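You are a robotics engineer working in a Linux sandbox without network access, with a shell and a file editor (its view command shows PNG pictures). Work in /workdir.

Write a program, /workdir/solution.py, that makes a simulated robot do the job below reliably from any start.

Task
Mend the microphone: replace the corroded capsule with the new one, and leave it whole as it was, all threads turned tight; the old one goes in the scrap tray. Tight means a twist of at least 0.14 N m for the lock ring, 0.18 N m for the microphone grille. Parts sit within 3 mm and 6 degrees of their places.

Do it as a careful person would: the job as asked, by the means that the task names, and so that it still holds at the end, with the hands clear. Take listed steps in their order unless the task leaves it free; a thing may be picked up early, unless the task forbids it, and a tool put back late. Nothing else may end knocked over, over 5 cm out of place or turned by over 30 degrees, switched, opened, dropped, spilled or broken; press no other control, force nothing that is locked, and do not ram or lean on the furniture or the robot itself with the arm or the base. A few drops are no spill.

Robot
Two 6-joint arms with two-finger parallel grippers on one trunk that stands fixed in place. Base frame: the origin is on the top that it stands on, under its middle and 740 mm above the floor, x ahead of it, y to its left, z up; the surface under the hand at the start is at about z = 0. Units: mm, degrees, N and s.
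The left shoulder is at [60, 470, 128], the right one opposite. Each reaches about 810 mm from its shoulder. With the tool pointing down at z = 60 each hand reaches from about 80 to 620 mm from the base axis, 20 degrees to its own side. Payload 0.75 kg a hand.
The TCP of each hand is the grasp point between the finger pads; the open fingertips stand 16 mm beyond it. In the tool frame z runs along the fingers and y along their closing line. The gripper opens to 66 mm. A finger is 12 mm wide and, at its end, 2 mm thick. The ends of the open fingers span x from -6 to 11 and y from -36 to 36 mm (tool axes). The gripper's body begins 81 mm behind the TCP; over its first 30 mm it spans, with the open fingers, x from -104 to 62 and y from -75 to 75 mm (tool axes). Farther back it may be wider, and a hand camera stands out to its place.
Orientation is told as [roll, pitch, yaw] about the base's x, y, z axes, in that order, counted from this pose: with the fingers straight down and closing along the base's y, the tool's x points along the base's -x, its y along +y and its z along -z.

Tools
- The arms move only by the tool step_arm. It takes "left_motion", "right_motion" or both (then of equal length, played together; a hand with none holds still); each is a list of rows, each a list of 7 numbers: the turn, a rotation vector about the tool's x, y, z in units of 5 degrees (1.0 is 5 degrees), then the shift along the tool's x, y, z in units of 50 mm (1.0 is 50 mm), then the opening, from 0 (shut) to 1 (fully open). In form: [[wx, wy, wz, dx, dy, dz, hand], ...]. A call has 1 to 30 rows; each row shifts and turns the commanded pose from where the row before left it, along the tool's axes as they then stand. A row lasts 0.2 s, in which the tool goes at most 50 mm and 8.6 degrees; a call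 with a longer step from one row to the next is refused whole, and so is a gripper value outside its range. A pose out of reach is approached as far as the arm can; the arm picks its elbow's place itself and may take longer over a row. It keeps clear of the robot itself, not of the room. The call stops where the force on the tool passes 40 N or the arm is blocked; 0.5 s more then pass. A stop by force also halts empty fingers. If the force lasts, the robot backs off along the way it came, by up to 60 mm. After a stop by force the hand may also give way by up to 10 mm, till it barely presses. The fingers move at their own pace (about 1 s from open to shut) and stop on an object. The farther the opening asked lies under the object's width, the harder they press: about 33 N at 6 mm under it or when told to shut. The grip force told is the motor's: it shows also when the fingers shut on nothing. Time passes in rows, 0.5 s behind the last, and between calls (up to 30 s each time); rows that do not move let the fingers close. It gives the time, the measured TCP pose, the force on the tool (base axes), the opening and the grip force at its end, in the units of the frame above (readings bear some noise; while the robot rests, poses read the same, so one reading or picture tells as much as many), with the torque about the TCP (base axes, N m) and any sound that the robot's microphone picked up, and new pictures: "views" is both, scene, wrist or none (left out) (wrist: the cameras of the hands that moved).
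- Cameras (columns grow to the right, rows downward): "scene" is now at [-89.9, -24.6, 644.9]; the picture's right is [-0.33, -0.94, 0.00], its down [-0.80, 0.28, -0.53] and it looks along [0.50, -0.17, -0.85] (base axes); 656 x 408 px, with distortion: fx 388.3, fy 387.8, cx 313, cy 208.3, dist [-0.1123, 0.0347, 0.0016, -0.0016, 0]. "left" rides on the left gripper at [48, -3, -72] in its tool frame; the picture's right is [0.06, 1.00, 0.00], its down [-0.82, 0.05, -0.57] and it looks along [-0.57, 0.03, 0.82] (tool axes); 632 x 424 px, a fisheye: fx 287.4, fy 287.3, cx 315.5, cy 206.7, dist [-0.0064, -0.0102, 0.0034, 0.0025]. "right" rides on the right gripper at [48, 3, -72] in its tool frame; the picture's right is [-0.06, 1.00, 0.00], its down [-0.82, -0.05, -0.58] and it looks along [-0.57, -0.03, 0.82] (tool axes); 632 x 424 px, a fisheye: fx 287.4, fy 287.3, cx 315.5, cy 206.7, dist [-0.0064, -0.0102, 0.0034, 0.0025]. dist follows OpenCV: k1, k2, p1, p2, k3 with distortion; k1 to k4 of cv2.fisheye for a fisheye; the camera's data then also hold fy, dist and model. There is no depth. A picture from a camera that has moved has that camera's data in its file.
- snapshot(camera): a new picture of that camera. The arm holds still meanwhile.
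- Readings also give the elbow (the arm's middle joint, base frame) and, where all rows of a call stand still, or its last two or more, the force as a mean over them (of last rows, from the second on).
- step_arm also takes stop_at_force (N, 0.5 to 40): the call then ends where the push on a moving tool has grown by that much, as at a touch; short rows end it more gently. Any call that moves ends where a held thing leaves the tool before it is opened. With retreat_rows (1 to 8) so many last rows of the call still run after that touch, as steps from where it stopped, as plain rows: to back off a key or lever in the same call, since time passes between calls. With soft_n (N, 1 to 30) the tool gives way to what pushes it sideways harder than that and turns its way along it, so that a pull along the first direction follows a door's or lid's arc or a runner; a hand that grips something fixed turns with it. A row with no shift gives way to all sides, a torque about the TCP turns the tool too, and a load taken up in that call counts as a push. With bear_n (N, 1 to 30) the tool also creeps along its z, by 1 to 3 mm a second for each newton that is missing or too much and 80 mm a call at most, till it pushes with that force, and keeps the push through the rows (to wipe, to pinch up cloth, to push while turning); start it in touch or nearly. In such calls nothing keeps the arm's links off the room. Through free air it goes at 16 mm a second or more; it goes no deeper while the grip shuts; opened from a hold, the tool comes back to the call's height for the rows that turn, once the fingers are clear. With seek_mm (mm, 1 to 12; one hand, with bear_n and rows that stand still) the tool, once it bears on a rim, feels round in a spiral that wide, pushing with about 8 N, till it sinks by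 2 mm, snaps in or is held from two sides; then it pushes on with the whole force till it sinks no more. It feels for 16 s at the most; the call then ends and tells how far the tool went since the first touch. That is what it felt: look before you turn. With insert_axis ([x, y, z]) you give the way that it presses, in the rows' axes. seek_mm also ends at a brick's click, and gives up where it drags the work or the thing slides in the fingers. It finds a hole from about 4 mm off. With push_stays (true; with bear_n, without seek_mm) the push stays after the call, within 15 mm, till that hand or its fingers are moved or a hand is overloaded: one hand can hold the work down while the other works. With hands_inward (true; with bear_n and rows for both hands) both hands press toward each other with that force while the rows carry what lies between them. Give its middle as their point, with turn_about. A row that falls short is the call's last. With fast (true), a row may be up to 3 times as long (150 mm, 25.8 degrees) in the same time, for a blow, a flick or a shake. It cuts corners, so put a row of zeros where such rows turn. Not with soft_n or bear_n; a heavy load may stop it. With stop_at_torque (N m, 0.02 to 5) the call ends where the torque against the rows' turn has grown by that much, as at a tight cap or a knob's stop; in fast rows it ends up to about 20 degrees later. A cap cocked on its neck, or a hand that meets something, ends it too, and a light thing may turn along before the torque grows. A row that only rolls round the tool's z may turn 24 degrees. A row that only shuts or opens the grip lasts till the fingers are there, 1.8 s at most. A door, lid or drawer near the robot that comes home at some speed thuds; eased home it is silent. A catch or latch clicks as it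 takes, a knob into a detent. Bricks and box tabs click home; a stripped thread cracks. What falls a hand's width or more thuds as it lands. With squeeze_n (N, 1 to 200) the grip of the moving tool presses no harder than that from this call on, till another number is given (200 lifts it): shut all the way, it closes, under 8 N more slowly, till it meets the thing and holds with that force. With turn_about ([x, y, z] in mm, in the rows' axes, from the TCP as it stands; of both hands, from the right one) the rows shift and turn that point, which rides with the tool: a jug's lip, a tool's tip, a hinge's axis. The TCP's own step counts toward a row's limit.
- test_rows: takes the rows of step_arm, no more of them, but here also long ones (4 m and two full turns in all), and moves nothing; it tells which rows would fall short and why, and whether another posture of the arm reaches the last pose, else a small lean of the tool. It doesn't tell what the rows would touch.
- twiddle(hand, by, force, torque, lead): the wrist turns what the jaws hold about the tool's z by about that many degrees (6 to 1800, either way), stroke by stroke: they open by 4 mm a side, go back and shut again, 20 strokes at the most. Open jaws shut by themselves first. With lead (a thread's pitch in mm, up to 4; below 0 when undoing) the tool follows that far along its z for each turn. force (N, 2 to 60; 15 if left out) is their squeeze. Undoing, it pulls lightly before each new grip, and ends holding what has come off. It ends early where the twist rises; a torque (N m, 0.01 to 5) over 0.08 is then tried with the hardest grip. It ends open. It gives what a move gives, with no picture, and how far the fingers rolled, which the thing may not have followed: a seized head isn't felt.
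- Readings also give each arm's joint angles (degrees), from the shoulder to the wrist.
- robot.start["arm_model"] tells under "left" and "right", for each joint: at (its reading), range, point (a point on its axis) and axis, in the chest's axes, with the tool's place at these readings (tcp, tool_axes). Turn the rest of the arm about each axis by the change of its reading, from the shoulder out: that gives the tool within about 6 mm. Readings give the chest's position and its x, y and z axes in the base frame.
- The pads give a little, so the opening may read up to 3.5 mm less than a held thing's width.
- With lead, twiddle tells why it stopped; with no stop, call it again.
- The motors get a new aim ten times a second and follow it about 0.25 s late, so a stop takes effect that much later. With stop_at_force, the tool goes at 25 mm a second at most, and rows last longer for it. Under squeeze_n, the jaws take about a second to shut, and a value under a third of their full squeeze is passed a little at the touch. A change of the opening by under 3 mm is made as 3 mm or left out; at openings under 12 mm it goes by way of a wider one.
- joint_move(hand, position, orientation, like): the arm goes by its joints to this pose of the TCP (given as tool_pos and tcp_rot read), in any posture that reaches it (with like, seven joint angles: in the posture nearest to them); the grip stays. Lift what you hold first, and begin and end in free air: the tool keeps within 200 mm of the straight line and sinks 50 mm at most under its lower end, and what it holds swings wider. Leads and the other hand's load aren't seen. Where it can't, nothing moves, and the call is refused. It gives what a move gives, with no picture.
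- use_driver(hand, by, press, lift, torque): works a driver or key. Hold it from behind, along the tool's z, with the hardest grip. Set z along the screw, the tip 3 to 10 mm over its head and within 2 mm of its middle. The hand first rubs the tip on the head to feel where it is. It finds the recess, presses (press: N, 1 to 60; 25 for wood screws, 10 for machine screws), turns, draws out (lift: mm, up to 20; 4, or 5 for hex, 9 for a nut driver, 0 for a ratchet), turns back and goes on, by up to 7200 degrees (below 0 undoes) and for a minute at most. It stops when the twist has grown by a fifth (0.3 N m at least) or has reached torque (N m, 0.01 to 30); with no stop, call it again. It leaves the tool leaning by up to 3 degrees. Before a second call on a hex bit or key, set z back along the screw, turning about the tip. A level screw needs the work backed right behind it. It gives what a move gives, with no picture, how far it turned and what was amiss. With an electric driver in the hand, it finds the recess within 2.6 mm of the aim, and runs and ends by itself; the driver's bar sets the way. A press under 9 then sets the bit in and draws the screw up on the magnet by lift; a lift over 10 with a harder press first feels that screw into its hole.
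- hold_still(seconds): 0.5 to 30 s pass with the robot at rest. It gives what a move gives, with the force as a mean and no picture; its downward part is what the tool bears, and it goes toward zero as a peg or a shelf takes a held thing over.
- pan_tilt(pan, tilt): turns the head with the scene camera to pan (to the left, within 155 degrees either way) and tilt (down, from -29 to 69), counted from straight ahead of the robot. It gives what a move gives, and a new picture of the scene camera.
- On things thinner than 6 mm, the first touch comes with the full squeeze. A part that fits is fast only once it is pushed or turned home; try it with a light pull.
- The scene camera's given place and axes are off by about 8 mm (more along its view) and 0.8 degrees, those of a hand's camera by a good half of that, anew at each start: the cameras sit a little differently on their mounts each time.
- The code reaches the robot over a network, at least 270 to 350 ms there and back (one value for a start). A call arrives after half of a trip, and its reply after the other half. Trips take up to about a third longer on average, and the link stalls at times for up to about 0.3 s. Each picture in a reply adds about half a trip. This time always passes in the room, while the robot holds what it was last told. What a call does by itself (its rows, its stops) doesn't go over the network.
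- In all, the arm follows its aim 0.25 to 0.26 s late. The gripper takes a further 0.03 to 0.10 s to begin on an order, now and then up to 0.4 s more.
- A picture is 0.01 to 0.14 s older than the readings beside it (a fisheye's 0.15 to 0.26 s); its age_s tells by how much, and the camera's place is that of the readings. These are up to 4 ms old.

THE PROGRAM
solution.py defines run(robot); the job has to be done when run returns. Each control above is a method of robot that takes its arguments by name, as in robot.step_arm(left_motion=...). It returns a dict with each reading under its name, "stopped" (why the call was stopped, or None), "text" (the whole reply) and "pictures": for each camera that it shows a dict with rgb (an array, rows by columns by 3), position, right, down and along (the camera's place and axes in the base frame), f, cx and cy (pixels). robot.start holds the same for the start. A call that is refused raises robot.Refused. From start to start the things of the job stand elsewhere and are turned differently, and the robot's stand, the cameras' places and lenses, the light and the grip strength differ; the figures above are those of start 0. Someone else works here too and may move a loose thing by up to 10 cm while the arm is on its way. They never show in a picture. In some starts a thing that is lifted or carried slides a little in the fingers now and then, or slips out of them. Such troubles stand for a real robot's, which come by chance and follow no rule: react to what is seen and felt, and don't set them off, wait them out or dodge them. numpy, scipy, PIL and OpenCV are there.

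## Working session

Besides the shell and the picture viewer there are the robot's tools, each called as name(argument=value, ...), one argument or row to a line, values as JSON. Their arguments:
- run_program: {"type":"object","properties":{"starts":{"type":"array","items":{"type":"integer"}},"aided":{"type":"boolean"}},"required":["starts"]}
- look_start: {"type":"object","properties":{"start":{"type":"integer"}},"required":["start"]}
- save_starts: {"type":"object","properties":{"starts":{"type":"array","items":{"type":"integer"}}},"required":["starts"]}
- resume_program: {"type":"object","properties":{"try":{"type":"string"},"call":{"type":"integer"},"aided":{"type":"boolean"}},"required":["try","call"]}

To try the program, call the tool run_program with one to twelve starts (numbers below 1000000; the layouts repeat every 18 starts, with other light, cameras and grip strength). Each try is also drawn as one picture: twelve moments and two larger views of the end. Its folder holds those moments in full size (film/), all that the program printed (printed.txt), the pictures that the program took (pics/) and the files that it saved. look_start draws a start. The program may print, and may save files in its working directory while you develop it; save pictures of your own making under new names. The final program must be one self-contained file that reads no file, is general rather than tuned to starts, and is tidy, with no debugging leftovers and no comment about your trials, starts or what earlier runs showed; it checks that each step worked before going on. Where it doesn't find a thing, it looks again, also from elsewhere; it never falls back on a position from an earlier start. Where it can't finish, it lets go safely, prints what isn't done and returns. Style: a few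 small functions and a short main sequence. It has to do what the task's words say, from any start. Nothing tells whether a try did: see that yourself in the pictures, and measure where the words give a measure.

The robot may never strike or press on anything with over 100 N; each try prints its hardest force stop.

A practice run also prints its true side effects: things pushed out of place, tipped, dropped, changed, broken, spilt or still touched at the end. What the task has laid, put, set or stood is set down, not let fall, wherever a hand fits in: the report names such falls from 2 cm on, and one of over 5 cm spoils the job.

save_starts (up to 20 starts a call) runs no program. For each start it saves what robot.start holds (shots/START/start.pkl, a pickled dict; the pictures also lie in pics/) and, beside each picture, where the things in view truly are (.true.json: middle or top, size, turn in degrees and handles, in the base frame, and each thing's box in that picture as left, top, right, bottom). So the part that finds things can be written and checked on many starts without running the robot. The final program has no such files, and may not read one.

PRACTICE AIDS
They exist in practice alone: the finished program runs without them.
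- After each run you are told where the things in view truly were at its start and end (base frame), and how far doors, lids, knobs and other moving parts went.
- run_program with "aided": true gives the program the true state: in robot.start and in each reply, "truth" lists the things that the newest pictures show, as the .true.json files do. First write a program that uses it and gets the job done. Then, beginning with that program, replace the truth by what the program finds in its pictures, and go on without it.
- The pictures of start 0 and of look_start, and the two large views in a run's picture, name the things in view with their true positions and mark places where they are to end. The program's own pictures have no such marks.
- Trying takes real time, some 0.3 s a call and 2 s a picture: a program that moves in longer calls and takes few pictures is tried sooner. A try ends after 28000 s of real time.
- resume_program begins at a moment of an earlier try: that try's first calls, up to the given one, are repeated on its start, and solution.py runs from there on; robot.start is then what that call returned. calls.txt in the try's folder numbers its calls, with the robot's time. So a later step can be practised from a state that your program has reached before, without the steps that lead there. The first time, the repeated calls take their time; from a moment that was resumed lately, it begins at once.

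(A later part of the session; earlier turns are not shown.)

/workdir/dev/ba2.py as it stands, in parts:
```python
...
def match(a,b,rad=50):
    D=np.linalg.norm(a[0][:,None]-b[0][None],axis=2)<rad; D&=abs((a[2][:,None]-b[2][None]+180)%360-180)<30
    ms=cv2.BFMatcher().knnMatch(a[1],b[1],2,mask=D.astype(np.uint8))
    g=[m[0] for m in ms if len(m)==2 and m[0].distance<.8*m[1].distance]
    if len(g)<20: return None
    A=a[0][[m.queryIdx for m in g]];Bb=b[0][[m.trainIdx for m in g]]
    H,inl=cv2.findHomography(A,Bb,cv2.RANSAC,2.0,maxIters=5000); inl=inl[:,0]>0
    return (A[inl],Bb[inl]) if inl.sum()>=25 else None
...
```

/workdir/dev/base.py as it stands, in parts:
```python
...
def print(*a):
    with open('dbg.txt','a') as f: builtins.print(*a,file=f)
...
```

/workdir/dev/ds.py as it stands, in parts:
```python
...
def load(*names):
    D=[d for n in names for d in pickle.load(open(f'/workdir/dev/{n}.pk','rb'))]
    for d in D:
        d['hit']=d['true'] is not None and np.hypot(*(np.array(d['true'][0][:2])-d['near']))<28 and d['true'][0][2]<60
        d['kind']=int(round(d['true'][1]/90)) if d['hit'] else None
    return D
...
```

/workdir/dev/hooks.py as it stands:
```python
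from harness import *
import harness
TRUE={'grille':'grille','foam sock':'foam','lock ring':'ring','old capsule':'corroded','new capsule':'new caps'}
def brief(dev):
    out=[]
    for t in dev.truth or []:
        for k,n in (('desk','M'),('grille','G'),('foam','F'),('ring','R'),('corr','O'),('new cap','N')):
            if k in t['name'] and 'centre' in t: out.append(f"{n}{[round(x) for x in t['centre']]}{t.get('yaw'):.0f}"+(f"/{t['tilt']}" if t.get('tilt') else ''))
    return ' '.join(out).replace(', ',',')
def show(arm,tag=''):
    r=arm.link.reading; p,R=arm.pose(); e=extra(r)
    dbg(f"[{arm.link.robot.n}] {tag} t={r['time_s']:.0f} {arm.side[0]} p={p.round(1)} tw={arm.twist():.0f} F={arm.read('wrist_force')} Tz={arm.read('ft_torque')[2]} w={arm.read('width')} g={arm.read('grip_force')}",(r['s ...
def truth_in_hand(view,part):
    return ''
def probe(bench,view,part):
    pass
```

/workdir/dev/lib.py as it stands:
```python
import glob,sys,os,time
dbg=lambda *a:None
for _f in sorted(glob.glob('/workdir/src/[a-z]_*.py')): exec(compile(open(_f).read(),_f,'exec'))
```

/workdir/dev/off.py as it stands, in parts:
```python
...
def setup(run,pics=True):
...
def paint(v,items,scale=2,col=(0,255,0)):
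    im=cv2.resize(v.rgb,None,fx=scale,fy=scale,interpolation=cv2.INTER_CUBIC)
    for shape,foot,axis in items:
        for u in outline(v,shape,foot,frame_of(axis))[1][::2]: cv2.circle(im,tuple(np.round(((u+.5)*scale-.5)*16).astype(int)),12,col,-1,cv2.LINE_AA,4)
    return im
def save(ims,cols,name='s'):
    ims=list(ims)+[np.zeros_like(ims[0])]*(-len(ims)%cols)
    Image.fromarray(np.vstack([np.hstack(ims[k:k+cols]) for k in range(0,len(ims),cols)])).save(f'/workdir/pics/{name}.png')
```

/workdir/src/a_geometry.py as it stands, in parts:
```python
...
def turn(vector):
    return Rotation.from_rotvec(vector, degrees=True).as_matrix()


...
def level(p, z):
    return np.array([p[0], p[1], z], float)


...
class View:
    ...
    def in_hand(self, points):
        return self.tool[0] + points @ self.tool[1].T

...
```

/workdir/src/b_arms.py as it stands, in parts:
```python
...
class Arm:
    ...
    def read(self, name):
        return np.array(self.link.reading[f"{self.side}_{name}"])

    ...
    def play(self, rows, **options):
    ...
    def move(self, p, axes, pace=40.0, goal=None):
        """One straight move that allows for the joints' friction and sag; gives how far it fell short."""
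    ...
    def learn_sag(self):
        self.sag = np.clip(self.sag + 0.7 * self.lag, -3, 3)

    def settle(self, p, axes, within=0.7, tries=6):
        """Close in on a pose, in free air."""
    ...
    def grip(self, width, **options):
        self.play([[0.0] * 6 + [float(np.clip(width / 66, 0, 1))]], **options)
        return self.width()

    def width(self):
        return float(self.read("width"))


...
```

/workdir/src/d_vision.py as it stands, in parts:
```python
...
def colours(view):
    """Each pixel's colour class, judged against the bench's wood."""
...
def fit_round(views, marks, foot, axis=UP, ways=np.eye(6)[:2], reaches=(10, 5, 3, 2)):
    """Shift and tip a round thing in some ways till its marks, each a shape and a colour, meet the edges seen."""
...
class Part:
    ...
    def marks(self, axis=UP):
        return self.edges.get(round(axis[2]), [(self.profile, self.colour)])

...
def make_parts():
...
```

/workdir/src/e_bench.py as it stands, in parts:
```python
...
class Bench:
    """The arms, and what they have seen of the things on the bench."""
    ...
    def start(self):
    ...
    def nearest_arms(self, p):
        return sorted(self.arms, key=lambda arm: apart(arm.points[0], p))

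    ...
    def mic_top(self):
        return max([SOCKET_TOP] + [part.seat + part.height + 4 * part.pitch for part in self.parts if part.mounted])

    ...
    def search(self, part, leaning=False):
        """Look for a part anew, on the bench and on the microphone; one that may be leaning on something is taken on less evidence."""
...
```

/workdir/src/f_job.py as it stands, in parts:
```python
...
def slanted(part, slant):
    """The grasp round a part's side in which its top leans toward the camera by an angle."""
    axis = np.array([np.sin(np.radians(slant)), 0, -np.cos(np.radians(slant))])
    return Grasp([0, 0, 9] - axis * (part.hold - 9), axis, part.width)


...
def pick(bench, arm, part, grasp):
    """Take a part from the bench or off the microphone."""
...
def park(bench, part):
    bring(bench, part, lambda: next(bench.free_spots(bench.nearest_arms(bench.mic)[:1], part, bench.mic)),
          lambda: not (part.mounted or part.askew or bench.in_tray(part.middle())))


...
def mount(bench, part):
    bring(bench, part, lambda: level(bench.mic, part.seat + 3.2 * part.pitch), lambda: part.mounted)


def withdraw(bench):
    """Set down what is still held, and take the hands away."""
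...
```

```bash
cd /workdir && for s in 2016 2017; do echo == $s; n=$(grep -n "SETBACK" runs/050_start$s/dbg.txt | head -1 | cut -d: -f1); sed -n "$((n-22)),$((n+62))p" runs/050_start$s/dbg.txt | grep -vE "rest |REST|^\[[0-9]+\] (setback|entry)|mounted foam sock (8|16)|blob|fixtures" | sed -E 's/ (N|G|O|R)\[[^ ]*//g; s/ Tz=[^ ]*//' | cut -c1-150; done
```

```text
== 2016
[309] tighten 0.19 t=558 r p=[271.2  -5.3 127.2] tw=11 F=[3.2 5.5 9.3] w=34.7 g=23.0  
[310] tighten 0.27 t=559 r p=[271.2  -5.3 127.2] tw=8 F=[2.8 1.8 4.6] w=34.7 g=23.3  
[311] tighten 0.28 t=560 r p=[271.2  -5.3 127.2] tw=5 F=[-1.5 -4.5  0.6] w=34.7 g=23.5  
[312] tighten 0.28 t=562 r p=[271.2  -5.3 127.2] tw=2 F=[ 0.  -2.5  0.3] w=34.7 g=23.6  
[313] tighten 0.48 t=563 r p=[271.3  -5.2 127.2] tw=1 F=[2.9 4.  4.9] w=34.7 g=22.9  
      [316] 361_right M[275,-6,60]-74 F[95,-169,15]-67
   mic [271.53  -5.45] moved [-0.1  -0.63] 0.81
   mounted lock ring 0 likeness 0.99 edges 0.68 [-0.19  0.1   0.19]
CARRY foam sock right 0 [  92.76 -169.35    0.  ] [0. 0. 1.] -> [271.53  -5.45 126.  ] [0. 0. 1.]
      [320] 365_right M[275,-6,60]-74 F[95,-169,15]-67
   part foam sock score 1.74 flipped 1.1 [  92.77 -169.32    0.  ] [0. 0. 1.] moved [0.   0.04]
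[324] closed on foam sock t=580 r p=[  92.4 -168.8   23.7] tw=-3 F=[0.7 1.7 2.2] w=33.8 g=0.1  
      [328] 374_right M[275,-6,60]-74 F[274,0,203]-83/3
   in hand foam sock 0.49 shift [-4.   -2.04  3.08] pitch 7.7 ('true-tcp', array([  5.35,   3.7 , -11.03]), 3)
   mic [271.04  -5.59] moved [-0.5  -0.13] 0.87
[333] hooked t=596 r p=[272.1  -3.1 165.6] tw=4 F=[-3.3 -7.7  0.3] w=28.8 g=2.7  
[342] stroked t=616 r p=[271.8  -5.3 160.9] tw=90 F=[-0.2  1.4  9.3] w=0.0 g=12.4  
      [346] 393_right M[275,-6,60]-74 F[326,92,15]-103
   mic [271.05  -5.4 ] moved [0.02 0.19] 0.89
   mounted foam sock 0 likeness -0.29 edges 0.0 [0. 0. 0.]
SETBACK the foam sock isn't on the microphone
      [358] 406_left M[275,-6,60]-74 F[326,92,15]-103
      [362] 410_left M[275,-6,60]-74 F[326,92,15]-103
      [366] 414_left M[275,-6,60]-74 F[326,92,15]-103
   inspect foam sock [324.  92.   0.] -> 1.68 [322.12  92.39  -0.49] [0. 0. 1.]
CARRY foam sock left -15 [322.12  92.39  -0.49] [0. 0. 1.] -> [272.  -8. 126.] [0. 0. 1.]
      [370] 418_left M[275,-6,60]-74 F[326,92,15]-103
   part foam sock score 1.78 flipped 1.16 [322.3   92.41  -0.49] [0. 0. 1.] moved [0.18 0.02]
[375] closed on foam sock t=690 l p=[321.5  93.5  26.2] tw=33 F=[-3.7  4.4  9.4] w=49.0 g=0.8  
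SETBACK the fingers missed the foam sock
      [380] 429_left M[275,-6,60]-74 F[326,92,15]-103
      [384] 433_left M[275,-6,60]-74 F[326,92,15]-103
      [388] 438_left M[275,-6,60]-74 F[326,92,15]-103
   inspect foam sock [322.3   92.41  -0.49] -> 1.7 [322.1   91.74  -0.09] [0. 0. 1.]
CARRY foam sock left -15 [322.1   91.74  -0.09] [0. 0. 1.] -> [272.  -8. 126.] [0. 0. 1.]
      [392] 442_left M[275,-6,60]-74 F[326,92,15]-103
   part foam sock score 1.8 flipped 1.15 [322.48  91.73  -0.09] [0. 0. 1.] moved [ 0.38 -0.01]
[404] closed on foam sock t=748 l p=[324.3  96.   26. ] tw=33 F=[-0.2 -0.2 16.9] w=40.3 g=1.9  
SETBACK the fingers missed the foam sock
      [409] 460_left M[275,-6,60]-74 F[327,92,15]-102
      [413] 464_left M[275,-6,60]-74 F[327,92,15]-102
      [417] 468_left M[275,-6,60]-74 F[327,92,15]-102
   inspect foam sock [322.48  91.73  -0.09] -> 1.77 [323.11  91.39  -0.66] [0. 0. 1.]
CARRY foam sock left -30 [323.11  91.39  -0.66] [0. 0. 1.] -> [272.  -8. 126.] [0. 0. 1.]
      [421] 472_left M[275,-6,60]-74 F[327,92,15]-102
   part foam sock score 1.93 flipped 1.22 [323.63  91.12  -0.66] [0. 0. 1.] moved [ 0.52 -0.27]
[429] closed on foam sock t=800 l p=[322.2  97.3  22.5] tw=-45 F=[-0.6  0.3 -0.1] w=33.8 g=0.9  
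      [432] 484_left M[275,-6,60]-74 F[224,84,207]-85/1
   in hand foam sock 0.46 shift [-6.24 -0.    3.72] pitch -23.3 ('true-tcp', array([ 6.51, -4.47, -7.62]), 1)
   mic [271.49  -6.83] moved [-0.51  1.17] 0.88
[437] hooked t=815 l p=[268.9  -2.8 164.8] tw=7 F=[-2.5  5.8  0.1] w=28.5 g=2.3  
[448] stroked t=835 l p=[272.3  -6.7 155.2] tw=90 F=[ 0.8 -3.9  3.4] w=35.0 g=0.7  
      [452] 505_left M[275,-6,60]-74 F[275,-7,141]-82
   mic [271.11  -6.67] moved [-0.38  0.16] 0.76
   mounted foam sock 0 likeness 0.79 edges 0.73 [ 0.07 -0.15  0.36]
CARRY grille right 0 [144.34 -82.97   0.  ] [0. 0. 1.] -> [271.11  -6.67 104.8 ] [0. 0. 1.]
      [457] 510_right M[275,-6,60]-74 F[275,-7,141]-82
   part grille score 0.99 flipped 0.27 [144.4  -83.01   0.  ] [0. 0. 1.] moved [ 0.06 -0.04]
[465] closed on grille t=862 r p=[144.1 -84.3  32.7] tw=12 F=[1.1 6.7 0.1] w=51.1 g=16.3  
[468] closed on grille t=867 r p=[142.9 -85.2  33. ] tw=5 F=[0.5 0.  0.2] w=49.9 g=16.7  
      [471] 524_right M[275,-6,60]-74 F[275,-7,141]-82
   in hand grille 0.4 shift [-2.75  0.67  1.35] pitch 1.3 ('true-tcp', array([ 3.85, -0.87,  0.69]), 0)
   mic [271.7   -5.08] moved [0.59 1.59] 0.75
[487] lowered 1.1 t=891 r p=[270.9  -7.2 138.9] tw=4 F=[-0.8 -0.3  1. ] w=49.9 g=16.7  
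      [492] 546_right M[275,-6,60]-74 F[275,-7,141]-82
   mic [271.38  -5.64] moved [-0.32 -0.56] 0.75
[494] closed on grille t=902 r p=[271.1  -5.6 136.5] tw=154 F=[-0.6 -1.6  0.1] w=50.8 g=7.1  
[496] wound 315 t=909 r p=[271.2  -5.2 134.8] tw=-161 F=[3.4 6.3 8.2] w=50.8 g=6.9  
      [499] 553_right M[275,-6,60]-74 F[275,-7,141]-82
   mic [271.09  -5.73] moved [-0.29 -0.09] 0.74
[501] closed on grille t=920 r p=[271.6  -5.  138. ] tw=138 F=[4.7 8.7 0.6] w=50.8 g=7.6  
== 2017
[281] tighten 0.21 t=510 l p=[211.5  47.9 131.1] tw=-8 F=[ 1.  -4.2  7. ] w=35.0 g=21.8  
[282] tighten 0.23 t=511 l p=[211.5  47.9 131.1] tw=-10 F=[-0.8  0.7  2.5] w=35.0 g=22.2  
[283] tighten 0.23 t=512 l p=[211.4  47.9 131. ] tw=-14 F=[-0.5  1.9  3.1] w=35.0 g=22.0  
[284] tighten 0.22 t=513 l p=[211.4  47.9 131. ] tw=-16 F=[-1.9  1.4  4.2] w=35.0 g=22.2  
[285] tighten 0.49 t=514 l p=[211.3  47.9 131. ] tw=-18 F=[-1.9  1.7  2.5] w=35.0 g=22.4  
      [288] 330_left M[215,48,60]-120 F[288,207,24]-102
   mic [211.74  49.  ] moved [-0.02  0.34] 0.82
   mounted lock ring 0 likeness 0.97 edges 0.66 [-0.03  0.   -0.61]
CARRY foam sock left 0 [284.35 207.81   8.5 ] [0. 0. 1.] -> [211.74  49.   126.  ] [0. 0. 1.]
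      [292] 334_left M[215,48,60]-120 F[288,207,24]-102
   part foam sock score 1.82 flipped 1.08 [284.54 207.76   8.5 ] [0. 0. 1.] moved [ 0.19 -0.05]
[296] closed on foam sock t=530 l p=[283.8 208.4  32.2] tw=-0 F=[-0.2 -0.6  2.5] w=34.2 g=0.9  
      [299] 342_left M[215,48,60]-120 F[221,43,196]-135/14
   in hand foam sock 0.37 shift [ 4.01 -2.56  6.27] pitch 26.9 ('true-tcp', array([  5.73,  -4.75, -19.41]), 14)
   mic [211.89  48.82] moved [ 0.15 -0.17] 0.81
[310] hooked t=551 l p=[212.3  49.  163.1] tw=1 F=[-1.5  6.1 -0.6] w=28.8 g=2.8  
[319] stroked t=567 l p=[211.9  48.3 151.2] tw=90 F=[ 2.1 -6.2  1.7] w=21.6 g=1.7  
      [323] 367_left M[215,48,60]-120 F[246,-18,19]145/116
   mic [211.21  48.93] moved [-0.68  0.11] 0.8
   mounted foam sock 0 likeness -0.29 edges 0.0 [0. 0. 0.]
SETBACK the foam sock isn't on the microphone
      [335] 380_right M[215,48,60]-120 F[246,-18,19]145/116
      [339] 384_right M[215,48,60]-120 F[246,-18,19]145/116
      [343] 389_right M[215,48,60]-120 F[246,-18,19]145/116
   inspect foam sock [244. -16.   0.] -> 1.39 [250.83 -30.4   16.02] [-0.54  0.84  0.  ]
CARRY foam sock right 120 [250.83 -30.4   16.02] [-0.54  0.84  0.  ] -> [ 110.05 -113.39   18.1 ] [-0.14 -0.99  0.  ]
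      [347] 393_right M[215,48,60]-120 F[246,-18,19]145/116
   part foam sock score 1.35 flipped 0 [252.07 -33.18  16.02] [-0.51  0.86  0.  ] moved [ 1.24 -2.78]
[355] closed on foam sock t=638 r p=[247.5 -22.2  25. ] tw=-93 F=[-0.2 -0.2 -0.5] w=33.9 g=0.5  
      [359] 405_right M[215,48,60]-120 F[111,-131,85]-58/116
   in hand foam sock 0.42 shift [0.53 0.22 2.35] pitch 1.9 ('true-tcp', array([ 1.37, -5.02, -5.82]), 116)
[363] lowered -1.8 t=653 r p=[ 110.3 -125.5   25.2] tw=8 F=[-0.1  2.8  1.2] w=33.9 g=1.1  
      [366] 413_right M[215,48,60]-120 F[114,-131,19]-52/116
   part foam sock score 1.34 flipped 0 [ 115.36 -115.44   18.1 ] [-0.27 -0.96  0.  ] moved [ 5.31 -2.05]
CARRY foam sock right 45 [ 115.36 -115.44   18.1 ] [-0.27 -0.96  0.  ] -> [ 108. -128.    0.] [0. 0. 1.]
      [370] 417_right M[215,48,60]-120 F[114,-131,19]-52/116
   part foam sock score 1.19 flipped 0 [ 115.23 -116.48   18.1 ] [-0.26 -0.97  0.  ] moved [-0.13 -1.04]
[376] closed on foam sock t=674 r p=[ 110.2 -138.8   23.1] tw=-164 F=[1.  1.1 1.9] w=34.2 g=1.1  
      [380] 428_right M[215,48,60]-120 F[113,-125,82]156/23
   in hand foam sock 0.32 shift [-2.24 -1.37 -3.25] pitch -21.8 ('true-tcp', array([10.04,  2.23, -6.13]), 23)
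[384] lowered -1.1 t=690 r p=[ 103.5 -129.5   21.8] tw=44 F=[-0.4 -1.   3.2] w=29.7 g=2.9  
      [387] 435_right M[215,48,60]-120 F[106,-127,15]159
   part foam sock score 1.78 flipped 1.04 [ 102.16 -127.82    0.  ] [0. 0. 1.] moved [-5.84  0.18]
      [391] 439_right M[215,48,60]-120 F[106,-127,15]159
      [395] 443_right M[215,48,60]-120 F[106,-127,15]159
      [399] 448_right M[215,48,60]-120 F[106,-127,15]159
   inspect foam sock [ 102.16 -127.82    0.  ] -> 1.82 [ 102.69 -127.32   -1.57] [0. 0. 1.]
CARRY foam sock right -15 [ 102.69 -127.32   -1.57] [0. 0. 1.] -> [212.  48. 126.] [0. 0. 1.]
      [403] 452_right M[215,48,60]-120 F[106,-127,15]159
   part foam sock score 1.93 flipped 1.17 [ 102.72 -126.78   -1.57] [0. 0. 1.] moved [0.03 0.54]
[407] closed on foam sock t=739 r p=[ 102.8 -129.5   21.6] tw=-6 F=[-0.3 -1.3  1.2] w=33.9 g=0.2  
      [410] 459_right M[215,48,60]-120 F[197,0,208]137/1
   in hand foam sock 0.49 shift [-5.18  0.52  1.23] pitch -12.1 ('true-tcp', array([ 6.4 ,  4.8 , -6.94]), 1)
   mic [210.9   48.28] moved [-1.1   0.28] 0.82
[417] hooked t=754 r p=[210.   47.7 163.4] tw=-6 F=[-2.5 -7.8 -0.8] w=30.8 g=2.2  
SETBACK a place is out of reach
CARRY foam sock left 0 [210.9   48.28 126.  ] [0. 0. 1.] -> [210.9   48.28 126.  ] [0. 0. 1.]
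      [425] 475_left M[215,48,60]-120 F[214,47,141]129
   mic [211.78  48.92] moved [0.88 0.65] 0.79
   mounted foam sock 0 likeness 0.73 edges 0.54 [-1.02 -0.25  1.49]
[429] closed on foam sock t=778 l p=[211.5  49.  151.7] tw=1 F=[-1.7  2.8  2.3] w=33.6 g=3.4  
      [433] 483_left M[215,48,60]-120 F[215,49,207]130
   in hand foam sock 0.78 shift [-1.35  0.35  0.89] pitch -0.3 ('true-tcp', array([  3.63,  -1.26, -10.87]), 0)
   mic [211.52  48.86] moved [-0.26 -0.06] 0.82
[439] hooked t=792 l p=[212.3  47.7 165. ] tw=1 F=[-2.9  6.7 -2.8] w=33.6 g=2.9  
[448] stroked t=809 l p=[211.7  49.2 154.4] tw=90 F=[-1.   2.7  4. ] w=34.7 g=3.7  
      [452] 503_left M[215,48,60]-120 F[214,49,141]132
   mic [211.14  48.76] moved [-0.37 -0.11] 0.79
   mounted foam sock 0 likeness 0.84 edges 1.0 [-0.16  0.78 -1.2 ]
CARRY grille left 0 [ 96.08 139.43   0.  ] [0. 0. 1.] -> [211.14  48.76 104.8 ] [0. 0. 1.]
      [455] 506_left M[215,48,60]-120 F[214,49,141]132
   part grille score 1.29 flipped 0.54 [ 95.87 139.04   0.  ] [0. 0. 1.] moved [-0.22 -0.39]
[462] closed on grille t=831 l p=[ 95.6 139.   32.6] tw=-15 F=[ 1.1 -6.3  0.2] w=49.8 g=18.7  
```

```bash
cd /workdir && cat > /tmp/fs.py <<'EOF'
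import glob,re,collections
st=collections.Counter()
for f in sorted(glob.glob('runs/0[3-5]*_start*/dbg.txt')):
    if int(f.split('/')[1][:3])<33: continue
    L=open(f).read().split('\n')
    for i,l in enumerate(L):
        if l.startswith('CARRY') and re.search(r'(126\.|114\.7|104\.8|109\.) *\] \[0\. 0\. 1\.\]$',l):
            j=next((k for k in range(i+1,len(L)) if L[k].startswith(('CARRY','END','SETBACK'))),len(L)-1); seg=L[i:j+1]
            h=[x for x in seg if 'in hand' in x]
            if not h or any('DROP' in x for x in seg): continue
            name=l.split()[1]; ok=not seg[-1].startswith('SETBACK'); st[name,ok]+=1
            if not ok: print(f.split('/')[1],name,re.search(r'(left|right) \S+',l)[0],re.sub(r'\s+',' ',h[0].split(' shift')[0][-5:]+h[0].split('shift')[1].replace("('true-tcp', array(",'T')),seg[-1][8:45])
print(st)
EOF
python /tmp/fs.py
```

```text
035_start20 foam right 0  0.28 [-2.62 -0.14 -2.89] pitch -4.3 T[ 2.13, 2.17, -2.16]), 117) the foam sock isn't on the microphone
050_start2016 foam right 0  0.49 [-4. -2.04 3.08] pitch 7.7 T[ 5.35, 3.7 , -11.03]), 3) the foam sock isn't on the microphone
050_start2017 foam left 0  0.37 [ 4.01 -2.56 6.27] pitch 26.9 T[ 5.73, -4.75, -19.41]), 14) the foam sock isn't on the microphone
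050_start2017 foam right -15  0.49 [-5.18 0.52 1.23] pitch -12.1 T[ 6.4 , 4.8 , -6.94]), 1) a place is out of reach
Counter({('new', True): 48, ('lock', True): 41, ('foam', True): 40, ('grille', True): 38, ('foam', False): 4})
```

```bash
cd /workdir && cat > /tmp/ih.py <<'EOF'
import sys,re; sys.path.insert(0,'/workdir/dev')
from off import *
data=[]
for f in sorted(glob.glob('runs/0[3-5]*_start*/dbg.txt')):
    run=f.split('/')[1]
    if int(run[:3])<33: continue
    L=open(f).read().split('\n'); items=[]
    for i,l in enumerate(L):
        if l.startswith('CARRY') and re.search(r'(126\.|114\.7|104\.8|109\.) *\] \[0\. 0\. 1\.\]$',l):
            j=next((k for k in range(i+1,len(L)) if L[k].startswith(('CARRY','END','SETBACK'))),len(L)-1); seg=L[i:j+1]
            h=[k for k,x in enumerate(seg) if 'in hand' in x]
            if not h or any('DROP' in x for x in seg): continue
            m=re.match(r'\s+\[(\d+)\]',seg[h[0]-1]); mic=re.match(r'\s+mic \[\s*(\S+)\s+([^\] ]+)',seg[h[0]+1]); sl=re.search(r'(left|right) (\S+)',l)[2]
            if m and mic and sl!='end': items.append((int(m[1]),l.split()[1],int(sl),np.array([float(mic[1]),float(mic[2]),0]),not seg[-1].startswith('SETBACK')))
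    if not items: continue
    try: log,arms,views=setup(run,{it[0] for it in items})
    except Exception as e: print(run,e); continue
    for n,name,sl,mic,ok in items:
        v=[v for v in views if v.n==n][0]; colours(v); T={k:[t for t in v.truth if k in t['name'] and 'centre' in t] for k in ('desk',{'new':'new caps','lock':'ring','foam':'foam','grille':'grille'}[name])}
        M,P=T.values()
        if not M or not P: continue
        v.arm=None
        data.append(dict(run=run,name=name,slant=sl,view=v,ok=ok,centre=np.array(P[0]['centre'])-level(np.array(M[0]['centre'])-mic,0),tilt=P[0].get('tilt')))
pickle.dump(data,open('/tmp/ih.pk','wb')); print(len(data))
EOF
time python /tmp/ih.py; cat > /tmp/ih2.py <<'EOF'
import sys,re; sys.path.insert(0,'/workdir/dev')
from off import *
data=pickle.load(open('/tmp/ih.pk','rb')); parts=dict(zip(('grille','foam','lock','old','new'),make_parts()))
for d in data:
    if d['name']!=sys.argv[1]: continue
    part,view=parts[d['name']],d['view']; g=slanted(part,d['slant']); p,axes=view.tool
    nominal=g.foot+g.axis*part.height/2; true=axes.T@(d['centre']-p)-nominal
    ways=np.r_[np.c_[axes.T,np.zeros((3,3))],[[0,0,0,*axes[:,1]]]]
    q,foot,axis=fit_round([view],part.marks(),view.in_hand(g.foot),axes@g.axis,ways,(12,6,3,2))
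    est=axes.T@(foot+axis*part.height/2-p)-nominal
    print(d['run'][:3],d['run'][9:].ljust(4),str(d['slant']).rjust(3),'ok' if d['ok'] else 'XX','true',true.round(0),d['tilt'],'| est',round(q,2),est.round(0),round(np.degrees(np.arcsin(np.cross(g.axis,axes.T@axis)[1]))))
EOF
python /tmp/ih2.py foam
```

```text
171
033 0      0 ok true [-0. -0. -2.] 1 | est 0.66 [-3.  0.  1.] 3
033 10     0 ok true [ 0.  1. -3.] 1 | est 0.4 [-5.  2.  7.] 9
033 11     0 ok true [ 0.  1. -3.] 0 | est 0.67 [-3.  1.  2.] 4
033 13     0 ok true [-1. -0. -3.] 1 | est 0.33 [-4. -2.  0.] 8
033 14     0 ok true [ 4. -2.  1.] 0 | est 0.42 [-4. -0. 14.] 9
033 15     0 ok true [-2.  2. -2.] 0 | est 0.61 [-6.  1.  2.] 5
033 16     0 ok true [-4. -0. -1.] 1 | est 0.38 [-12.   1.  12.] 12
033 17     0 ok true [1. 1. 0.] 0 | est 0.54 [-3.  0.  5.] 6
033 4      0 ok true [ 0. -1. -2.] 1 | est 0.45 [-3. -2.  2.] 7
033 6      0 ok true [-0.  1. -1.] 1 | est 0.4 [-4. -3.  4.] 11
033 8      0 ok true [ 1.  1. -1.] 0 | est 0.73 [-2.  1.  4.] 5
035 18     0 ok true [-1.  1. -1.] 0 | est 0.49 [-5. -0.  5.] 7
035 20     0 XX true [-1. -2. -8.] 117 | est 0.28 [-1. -0. -6.] -6
035 20     0 ok true [-1. -2. -4.] 1 | est 0.45 [-8. -0.  6.] 6
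035 30     0 ok true [ 2.  2. -0.] 1 | est 0.49 [-1.  1.  6.] 5
037 1001   0 ok true [-2.  0. -2.] 2 | est 0.42 [-4. -1.  0.] 6
037 1002   0 ok true [-1.  1. -3.] 0 | est 0.47 [-5.  1.  4.] 5
037 1008   0 ok true [ 0. -0. -2.] 1 | est 0.57 [-3.  0.  4.] 6
037 1014   0 ok true [1. 0. 0.] 0 | est 0.48 [-2.  0.  5.] 4
037 1015   0 ok true [-1.  0. -1.] 1 | est 0.57 [-3.  1.  2.] 4
037 1017   0 ok true [ 0. -1. -1.] 1 | est 0.56 [-3.  0.  5.] 6
037 1019   0 ok true [ 3.  1. -1.] 1 | est 0.42 [-5.  0. 10.] 6
037 25     0 ok true [-1. -1. -2.] 1 | est 0.46 [-5.  0.  6.] 10
038 37     0 ok true [ 0.  1. -1.] 1 | est 0.81 [-3.  1.  3.] 4
038 38     0 ok true [-0.  2. -1.] 1 | est 0.42 [-5.  1.  9.] 9
038 40   -45 ok true [-1.  1. -1.] 1 | est 0.57 [-3.  0.  0.] -5
038 41     0 ok true [ 5. -0. -1.] 0 | est 0.5 [-8. -1. 10.] 7
038 46     0 ok true [-1.  0. -0.] 1 | est 0.81 [-3.  1.  4.] 4
038 52     0 ok true [ 1. -0. -3.] 23 | est 0.72 [ 1.  1. -2.] 16
040 2000   0 ok true [ 1.  1. -2.] 0 | est 0.37 [-8.  1. 13.] 14
045 2003   0 ok true [-1. -0. -0.] 1 | est 0.57 [-4.  0.  5.] 8
045 2004   0 ok true [1. 0. 1.] 1 | est 0.57 [-1. -0.  4.] 4
045 2007 -30 ok true [-1.  1. -2.] 0 | est 0.59 [-2.  1.  1.] -10
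050 2010   0 ok true [-0.  2. -2.] 1 | est 0.39 [-6.  1.  9.] 8
050 2011   0 ok true [10. -0.  4.] 0 | est 0.28 [7. 0. 1.] 7
050 2012   0 ok true [ 1. -2.  0.] 1 | est 0.44 [-5. -0. 11.] 10
050 2013   0 ok true [ 0.  2. -1.] 0 | est 0.58 [-3. -0.  5.] 6
050 2014   0 ok true [ 1. -0.  0.] 1 | est 0.48 [-3.  0.  7.] 7
050 2015   0 ok true [-1.  2. -2.] 0 | est 0.46 [-5.  0.  3.] 6
050 2016   0 XX true [-4.  0.  1.] 3 | est 0.49 [-6. -2.  2.] 8
050 2016 -30 ok true [-2. -0. -0.] 1 | est 0.45 [-3. -0.  2.] -23
050 2017   0 XX true [-5.  1.  9.] 14 | est 0.44 [-4. -2.  7.] 25
050 2017 -15 XX true [-4. -0. -2.] 1 | est 0.48 [-3.  1. -1.] -12
050 2017   0 ok true [-0. -0.  1.] 0 | est 0.78 [-2.  0.  2.] 0
real	2m44.866s
user	4m7.514s
sys	0m5.493s
```

```bash
cd /workdir && cat > /tmp/ih3.py <<'EOF'
import sys,re; sys.path.insert(0,'/workdir/dev')
from off import *
data=pickle.load(open('/tmp/ih.pk','rb')); parts=dict(zip(('grille','foam','lock','old','new'),make_parts()))
ims=[]
for d in data:
    if d['name']=='foam' and d['slant']==0 and d['run'] in ('050_start2011','050_start2016','050_start2017','050_start2013','038_start41','038_start52','033_start16'):
        part,view=parts['foam'],d['view']; g=slanted(part,0); p,axes=view.tool
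        im=paint(view,[(part.profile,view.in_hand(g.foot),axes@g.axis)],scale=2)[230:700,430:830].copy()
        cv2.putText(im,d['run']+(' ok' if d['ok'] else ' XX'),(5,20),0,0.6,(255,255,255),2); ims.append(im)
save(ims,4)
EOF
python /tmp/ih3.py
```

```text
(no output)
```

View /workdir/pics/s.png

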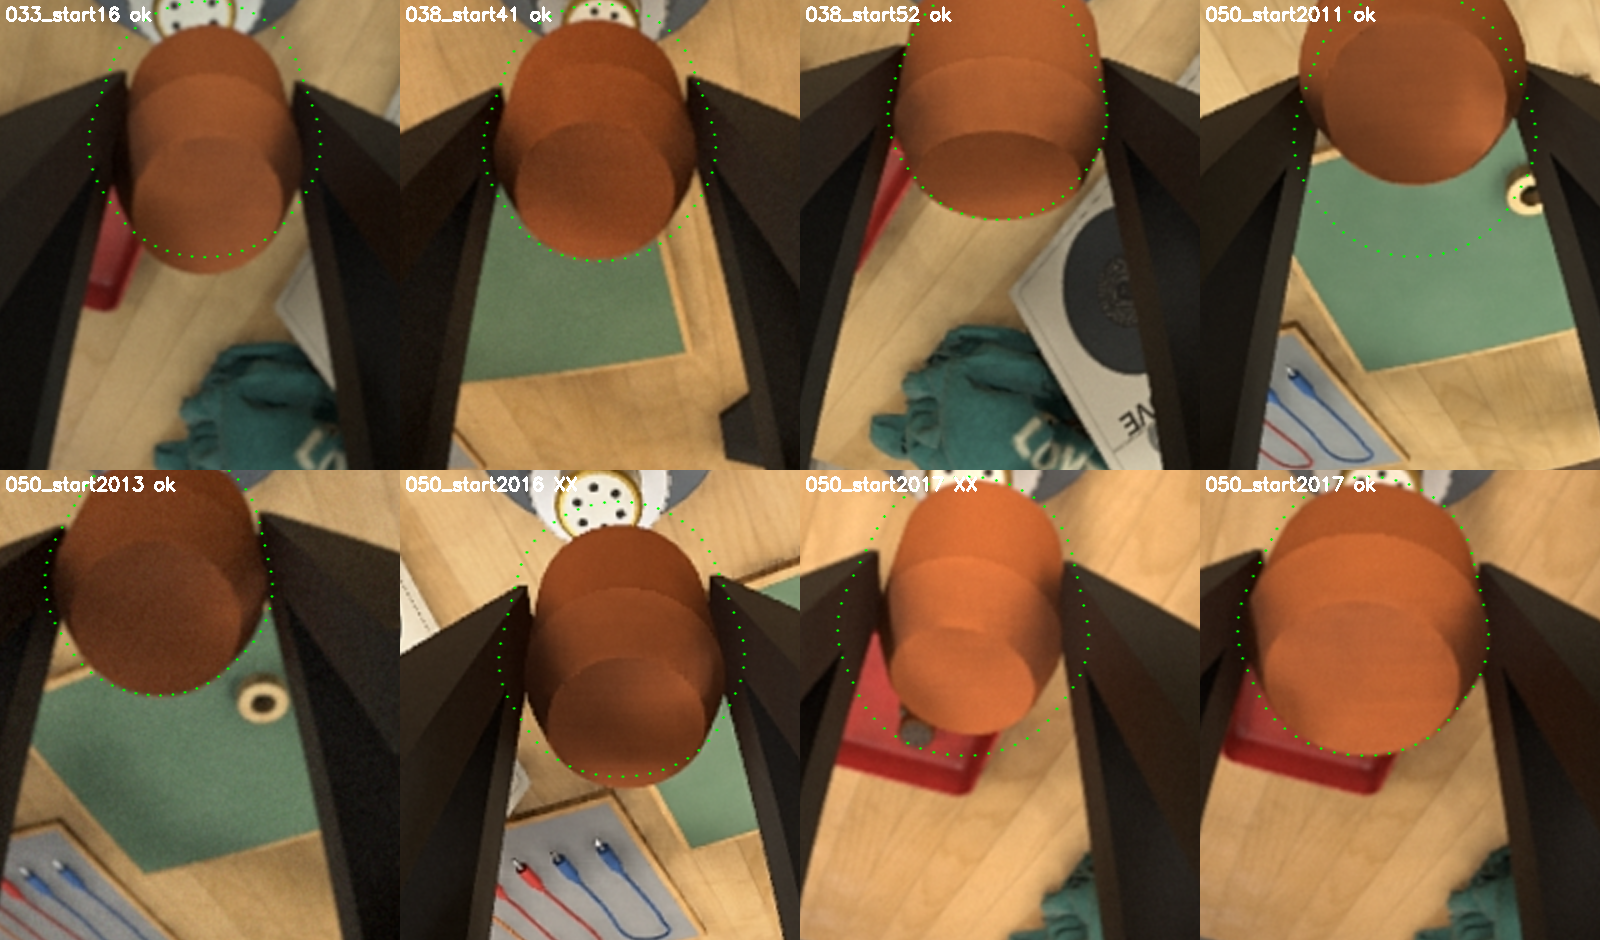

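```bash
cd /workdir && cat > /tmp/ih2.py <<'EOF'
import sys,re; sys.path.insert(0,'/workdir/dev')
from off import *
data=pickle.load(open('/tmp/ih.pk','rb')); parts=dict(zip(('grille','foam','lock','old','new'),make_parts()))
for name in sys.argv[1:]:
  rows=[]
  for d in data:
    if d['name']!=name or (d['tilt'] or 0)>40: continue
    part,view=parts[d['name']],d['view']; g=slanted(part,d['slant']); p,axes=view.tool
    nominal=g.foot+g.axis*part.height/2; true=axes.T@(d['centre']-p)-nominal
    ways=np.r_[np.c_[axes.T,np.zeros((3,3))],[[0,0,0,*axes[:,1]]]]; side=np.cross(g.axis,[0,1,0.]); r=[true@side,true@g.axis,d['tilt'] or 0]
    for w,reach in ((ways,(12,6,3,2)),(ways[:3],(12,6,3,2)),(ways[:3],(24,12,6,3)),(ways[:3],(24,16,12))):
        q,foot,axis=fit_round([view],part.marks(),view.in_hand(g.foot),axes@g.axis,w,reach)
        mid=axes.T@(foot+axis*part.height/2-p); ray=mid-axes.T@(view.place-p); mid=mid-ray*((mid-nominal)@g.axis)/(ray@g.axis); r.append((mid-nominal)@side)
    rows.append(r)
    if abs(r[0])>2.5 or abs(r[5])>2.5: print(' ',d['run'],d['slant'],d['ok'],np.round(r,1))
  R=np.array(rows); E=R[:,3:]-R[:,:1]; print(name,len(R),'true sd',R[:,0].std().round(1),'err median',np.median(E,0),'mad sd',1.48*np.median(abs(E-np.median(E,0)),0),'sd',E.std(0))
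EOF
python /tmp/ih2.py foam new grille
```

```text
  033_start13 0 True [-1.2  3.   1.  -3.3 -2.7 -2.7 -2.5]
  033_start14 0 True [ 3.7 -1.1  0.   3.1  4.8  4.3  4.6]
  033_start15 0 True [-1.7  1.7  0.  -4.2 -3.8 -3.7 -3.7]
  033_start16 0 True [-4.   0.7  1.  -4.2 -4.3 -4.5 -4.3]
  035_start20 0 True [-1.3  4.1  1.  -3.9 -3.3 -3.3 -3. ]
  035_start30 0 True [1.5 0.3 1.  2.1 2.5 2.6 2.4]
  037_start1001 0 True [-2.   2.   2.  -3.5 -3.3 -3.3 -3.1]
  037_start1019 0 True [2.6 0.8 1.  1.2 0.7 0.9 2. ]
  038_start40 -45 True [  0.4   1.3   1.  -10.5  -7.5  -8.  -10. ]
  038_start41 0 True [ 5.4  0.7  0.  -1.6 -1.9 -1.7 -1.4]
  045_start2007 -30 True [-0.   2.5  0.  -3.2 -4.2 -4.3 -4. ]
  050_start2011 0 True [ 9.5 -3.7  0.   7.3 11.5 11.3 11.5]
  050_start2015 0 True [-0.7  2.4  0.  -2.7 -2.8 -2.7 -2.4]
  050_start2016 0 False [-4.4 -0.7  3.  -4.1 -3.5 -3.2 -3.3]
  050_start2016 -30 True [-1.6  1.4  1.  -2.2 -4.9 -4.9 -4.4]
  050_start2017 0 False [-4.6 -9.2 14.   0.4  1.8  1.9  1.8]
  050_start2017 -15 False [-3.3  3.1  1.  -4.1 -5.3 -5.2 -4.9]
foam 43 true sd 2.3 err median [-0.9  -0.69 -0.66 -0.58] mad sd [0.98 1.65 1.42 1.16] sd [2.15 2.21 2.21 2.32]
  038_start41 0 True [  3.4   0.4   0.  -30.5  -4.5  -4.5  -4.4]
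  050_start2011 0 True [ -1.7 -14.2   2.   10.1   5.2   5.    5. ]
new 48 true sd 1.0 err median [-0.06 -0.4  -0.42 -0.44] mad sd [1.7  1.14 1.16 1.14] sd [5.35 1.89 1.88 1.85]
  033_start4 0 True [-0.7  1.7  0.  -5.7 -5.1 -5.1 -6.1]
  033_start6 0 True [ 1.5 -4.8  3.   3.2  3.6  3.7  3. ]
  033_start8 0 True [ 0.3  2.8  1.  -6.6 -4.6 -4.4 -4.5]
  035_start20 0 True [ 1.5 -2.3  0.   2.5  2.5  2.5  2.4]
  037_start25 0 True [-1.8  0.9  0.  -2.3 -2.8 -2.8 -3.4]
  038_start41 0 True [ 6.6 -0.9  0.   1.   0.3  0.   0. ]
  038_start52 0 True [-0.8  1.7  0.  -2.8 -3.  -3.  -3.1]
  045_start2004 0 True [ 1.   1.3  1.  -3.1 -2.6 -2.5 -3.1]
  045_start2007 0 True [-0.6  2.7  1.  -3.9 -3.6 -3.6 -4. ]
  050_start2011 0 True [ 4.1 -3.7  1.   4.1  4.9  5.1  4.7]
  050_start2015 0 True [-1.1  1.9  0.  -3.9 -4.2 -4.2 -4.5]
  050_start2016 0 True [-0.2  0.7  0.  -4.8 -5.1 -5.5 -7.1]
grille 38 true sd 1.5 err median [-1.25 -1.52 -1.56 -1.75] mad sd [1.67 1.83 1.85 1.9 ] sd [2.01 1.97 1.99 2.1 ]
```

```bash
cd /workdir && cat > dev/hookx.py <<'EOF'
import sys; sys.path.insert(0,'/workdir/dev')
import live
from live import *
S={'bias':np.zeros(2),'path':None}
PATHS={'A':((5, 9, 18), (5, -1, 18), (-2, -2.5, 10), (-1, -7, 0)),'B':((8, 9, 18), (8, -1, 18), (-4, -2.5, 10), (-1, -7, 0))}
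def hook_on(bench, arm, part, axes):
    side=np.cross(UP, axes[:, 1])
    for aside, above, lean in S['path']:
        leant = turn(axes[:, 1] * -lean) @ axes
        p = level(bench.mic, bench.mic_top() + above) + side * (aside+S['bias'][0]) + axes[:,1]*S['bias'][1] - leant @ part.grasp.foot
        if above > 0:
            arm.settle(p, leant, 0.6, 10)
        else:
            with suppress(Setback):
                arm.move(p, leant, 3.0)
                arm.learn_sag()
    show(arm, 'hooked'); S['w']=arm.width()
    arm.grip(part.width + 6); S['bias']=np.zeros(2); S['path']=PATHS['A']
live.hook_on=hook_on
def experiment(robot,cases):
    bench=Bench(robot); grille,foam,ring,old,new=bench.parts
    bench.start(); park(bench,grille); res=[]
    for name,bx,by in cases:
        try:
            S['path'],S['bias']=PATHS[name],np.array([bx,by])
            arm=bench.nearest_arms(bench.mic)[0]; foam.foot=level(bench.mic,foam.seat); pick(bench,arm,foam,slanted(foam,0)); arm.play([[0.]*6+[arm.opening]]*30)
            n=len([1 for l in open('dbg.txt') if 'stroked' in l])
            put(bench,foam,level(bench.mic,foam.seat),UP); r=str(len([1 for l in open('dbg.txt') if 'stroked' in l])-n)
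        except Setback as e: r='X'; dbg('SETBACK',e)
        res.append(f"{name}{bx:+d}{by:+d}:{r}(w{S.get('w',0):.0f})"); dbg('RES',res[-1])
        S['bias']=np.zeros(2); S['path']=PATHS['A']
        try: mount(bench,foam)
        except Unfinished: break
    print(' '.join(res)); withdraw(bench)
def install(cases):
    live._run=lambda robot:experiment(robot,cases)
    return live.run
EOF
cat > solution.py <<'EOF'
import sys; sys.path.insert(0,'/workdir/dev')
import hookx
run=hookx.install([('B',0,0),('B',-4,0),('B',4,0),('B',0,2),('B',-6,0),('B',6,0),('A',-4,0),('A',4,0),('A',0,2),('A',-6,0),('A',6,0)])
EOF
```

```text
(no output)
```

run_program(
  starts=[2016,2012],
  aided=true,
)

```text
start 2016: the program ran to its end; ended at 844 s after 440 calls; force stops 0; side effects: none; picture: runs/051_start2016/film.png
truly, at the start (base frame, mm): desk microphone middle [275.0, -6.0, 60.0], turned -74.0 degrees; new capsule middle [91.0, 113.0, 18.0], turned -179.0 degrees; microphone grille middle [275.0, -6.0, 134.0], turned -74.0 degrees; scrap tray top [227.0, -196.0, 4.0], turned -104.0 degrees; scrap tray middle [227.0, -196.0, 15.0], turned -104.0 degrees; microphone leaflet middle [497.0, -13.0, 133.0], turned -95.0 degrees; microphone board middle [235.0, 220.0, 11.0], turned -90.0 degrees; teal t-shirt middle [472.0, -352.0, 44.0], its own corners (two of the hem, then the upper outer ends) [[378.0, -360.0, 4.0], [482.0, -334.0, 2.0], [391.0, -481.0, 12.0], [403.0, -293.0, 1.0]], the middle of its top edge [582.0, -384.0, 4.0], 12% lying open; blue plug middle [399.0, 296.0, 15.0], turned 49.0 degrees; blue plug middle [437.0, 296.0, 15.0], turned 42.0 degrees; red plug middle [471.0, 296.0, 15.0], turned 42.0 degrees; red plug middle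 [509.0, 296.0, 15.0], turned 76.0 degrees; blue patch lead middle [418.0, 393.0, 11.0]; orange plug middle [543.0, 296.0, 15.0], turned 54.0 degrees
truly, at the end (base frame, mm): desk microphone middle [275.0, -6.0, 60.0], turned -74.0 degrees; new capsule middle [91.0, 113.0, 18.0], turned -179.0 degrees; foam sock middle [274.0, -6.0, 141.0], turned -82.0 degrees; lock ring middle [275.0, -6.0, 119.0], turned -74.0 degrees; microphone grille middle [151.0, -83.0, 34.0], turned 5.0 degrees; scrap tray top [227.0, -196.0, 4.0], turned -104.0 degrees; microphone board middle [235.0, 220.0, 11.0], turned -90.0 degrees; scrap tray middle [227.0, -196.0, 15.0], turned -104.0 degrees; blue plug middle [399.0, 296.0, 15.0], turned 49.0 degrees; blue patch lead middle [418.0, 393.0, 11.0]; blue plug middle [437.0, 296.0, 15.0], turned 42.0 degrees; teal t-shirt middle [472.0, -352.0, 44.0], its own corners (two of the hem, then the upper outer ends) [[378.0, -360.0, 4.0], [482.0, -334.0, 2.0], [391.0, -481.0, 12.0], [403.0, -293.0, 1.0]], the middle of its top edge [582.0, -384.0, 4.0], 12% lying open; red plug middle [471.0, 296.0, 15.0], turned 42.0 degrees; red patch lead middle [490.0, 392.0, 11.0]; short lead board middle [490.0, 360.0, 5.0], turned -90.0 degrees; red plug middle [509.0, 296.0, 15.0], turned 76.0 degrees
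B+0+0:1(w35) B-4+0:1(w34) B+4+0:1(w34) B+0+2:1(w33) B-6+0:1(w32) B+6+0:1(w34) A-4+0:1(w34) A+4+0:1(w32) A+0+2:1(w32) A-6+0:1(w34) A+6+0:1(w34)

start 2012: the program ran to its end; ended at 822 s after 419 calls; force stops 0; side effects: none; picture: runs/051_start2012/film.png
truly, at the start (base frame, mm): desk microphone middle [188.0, -26.0, 60.0], turned -63.0 degrees; new capsule middle [225.0, 170.0, 29.0], turned -90.0 degrees; microphone grille middle [188.0, -26.0, 134.0], turned -63.0 degrees; scrap tray top [212.0, -186.0, 4.0], turned -94.0 degrees; scrap tray middle [212.0, -186.0, 15.0], turned -94.0 degrees; microphone board middle [285.0, 220.0, 11.0], turned -90.0 degrees; microphone leaflet middle [559.0, -6.0, 133.0], turned -85.0 degrees; teal t-shirt middle [522.0, -352.0, 44.0], its own corners (two of the hem, then the upper outer ends) [[428.0, -360.0, 4.0], [532.0, -334.0, 2.0], [441.0, -481.0, 12.0], [453.0, -293.0, 1.0]], the middle of its top edge [632.0, -384.0, 4.0], 12% lying open; blue plug middle [449.0, 296.0, 15.0], turned 49.0 degrees; blue plug middle [487.0, 296.0, 15.0], turned 42.0 degrees; red plug middle [521.0, 296.0, 15.0], turned 42.0 degrees; red plug middle [559.0, 296.0, 15.0], turned 76.0 degrees
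truly, at the end (base frame, mm): desk microphone middle [189.0, -26.0, 60.0], turned -63.0 degrees; new capsule middle [225.0, 170.0, 29.0], turned -90.0 degrees; foam sock middle [189.0, -26.0, 141.0], turned -41.0 degrees; lock ring middle [189.0, -26.0, 119.0], turned -63.0 degrees; microphone grille middle [90.0, -135.0, 34.0], turned -6.0 degrees; scrap tray top [212.0, -186.0, 4.0], turned -94.0 degrees; microphone board middle [285.0, 220.0, 11.0], turned -90.0 degrees; scrap tray middle [212.0, -186.0, 15.0], turned -94.0 degrees; blue plug middle [449.0, 296.0, 15.0], turned 49.0 degrees; blue patch lead middle [468.0, 393.0, 11.0]; blue plug middle [487.0, 296.0, 15.0], turned 42.0 degrees; teal t-shirt middle [522.0, -352.0, 44.0], its own corners (two of the hem, then the upper outer ends) [[428.0, -360.0, 4.0], [532.0, -334.0, 2.0], [441.0, -481.0, 12.0], [453.0, -293.0, 1.0]], the middle of its top edge [632.0, -384.0, 4.0], 12% lying open; red plug middle [521.0, 296.0, 15.0], turned 42.0 degrees; red patch lead middle [540.0, 392.0, 11.0]; short lead board middle [540.0, 360.0, 5.0], turned -90.0 degrees; red plug middle [559.0, 296.0, 15.0], turned 76.0 degrees
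B+0+0:1(w36) B-4+0:1(w34) B+4+0:1(w34) B+0+2:0(w34) B-6+0:1(w34) B+6+0:1(w34) A-4+0:1(w34) A+4+0:1(w34) A+0+2:1(w34) A-6+0:1(w33) A+6+0:1(w33)
```

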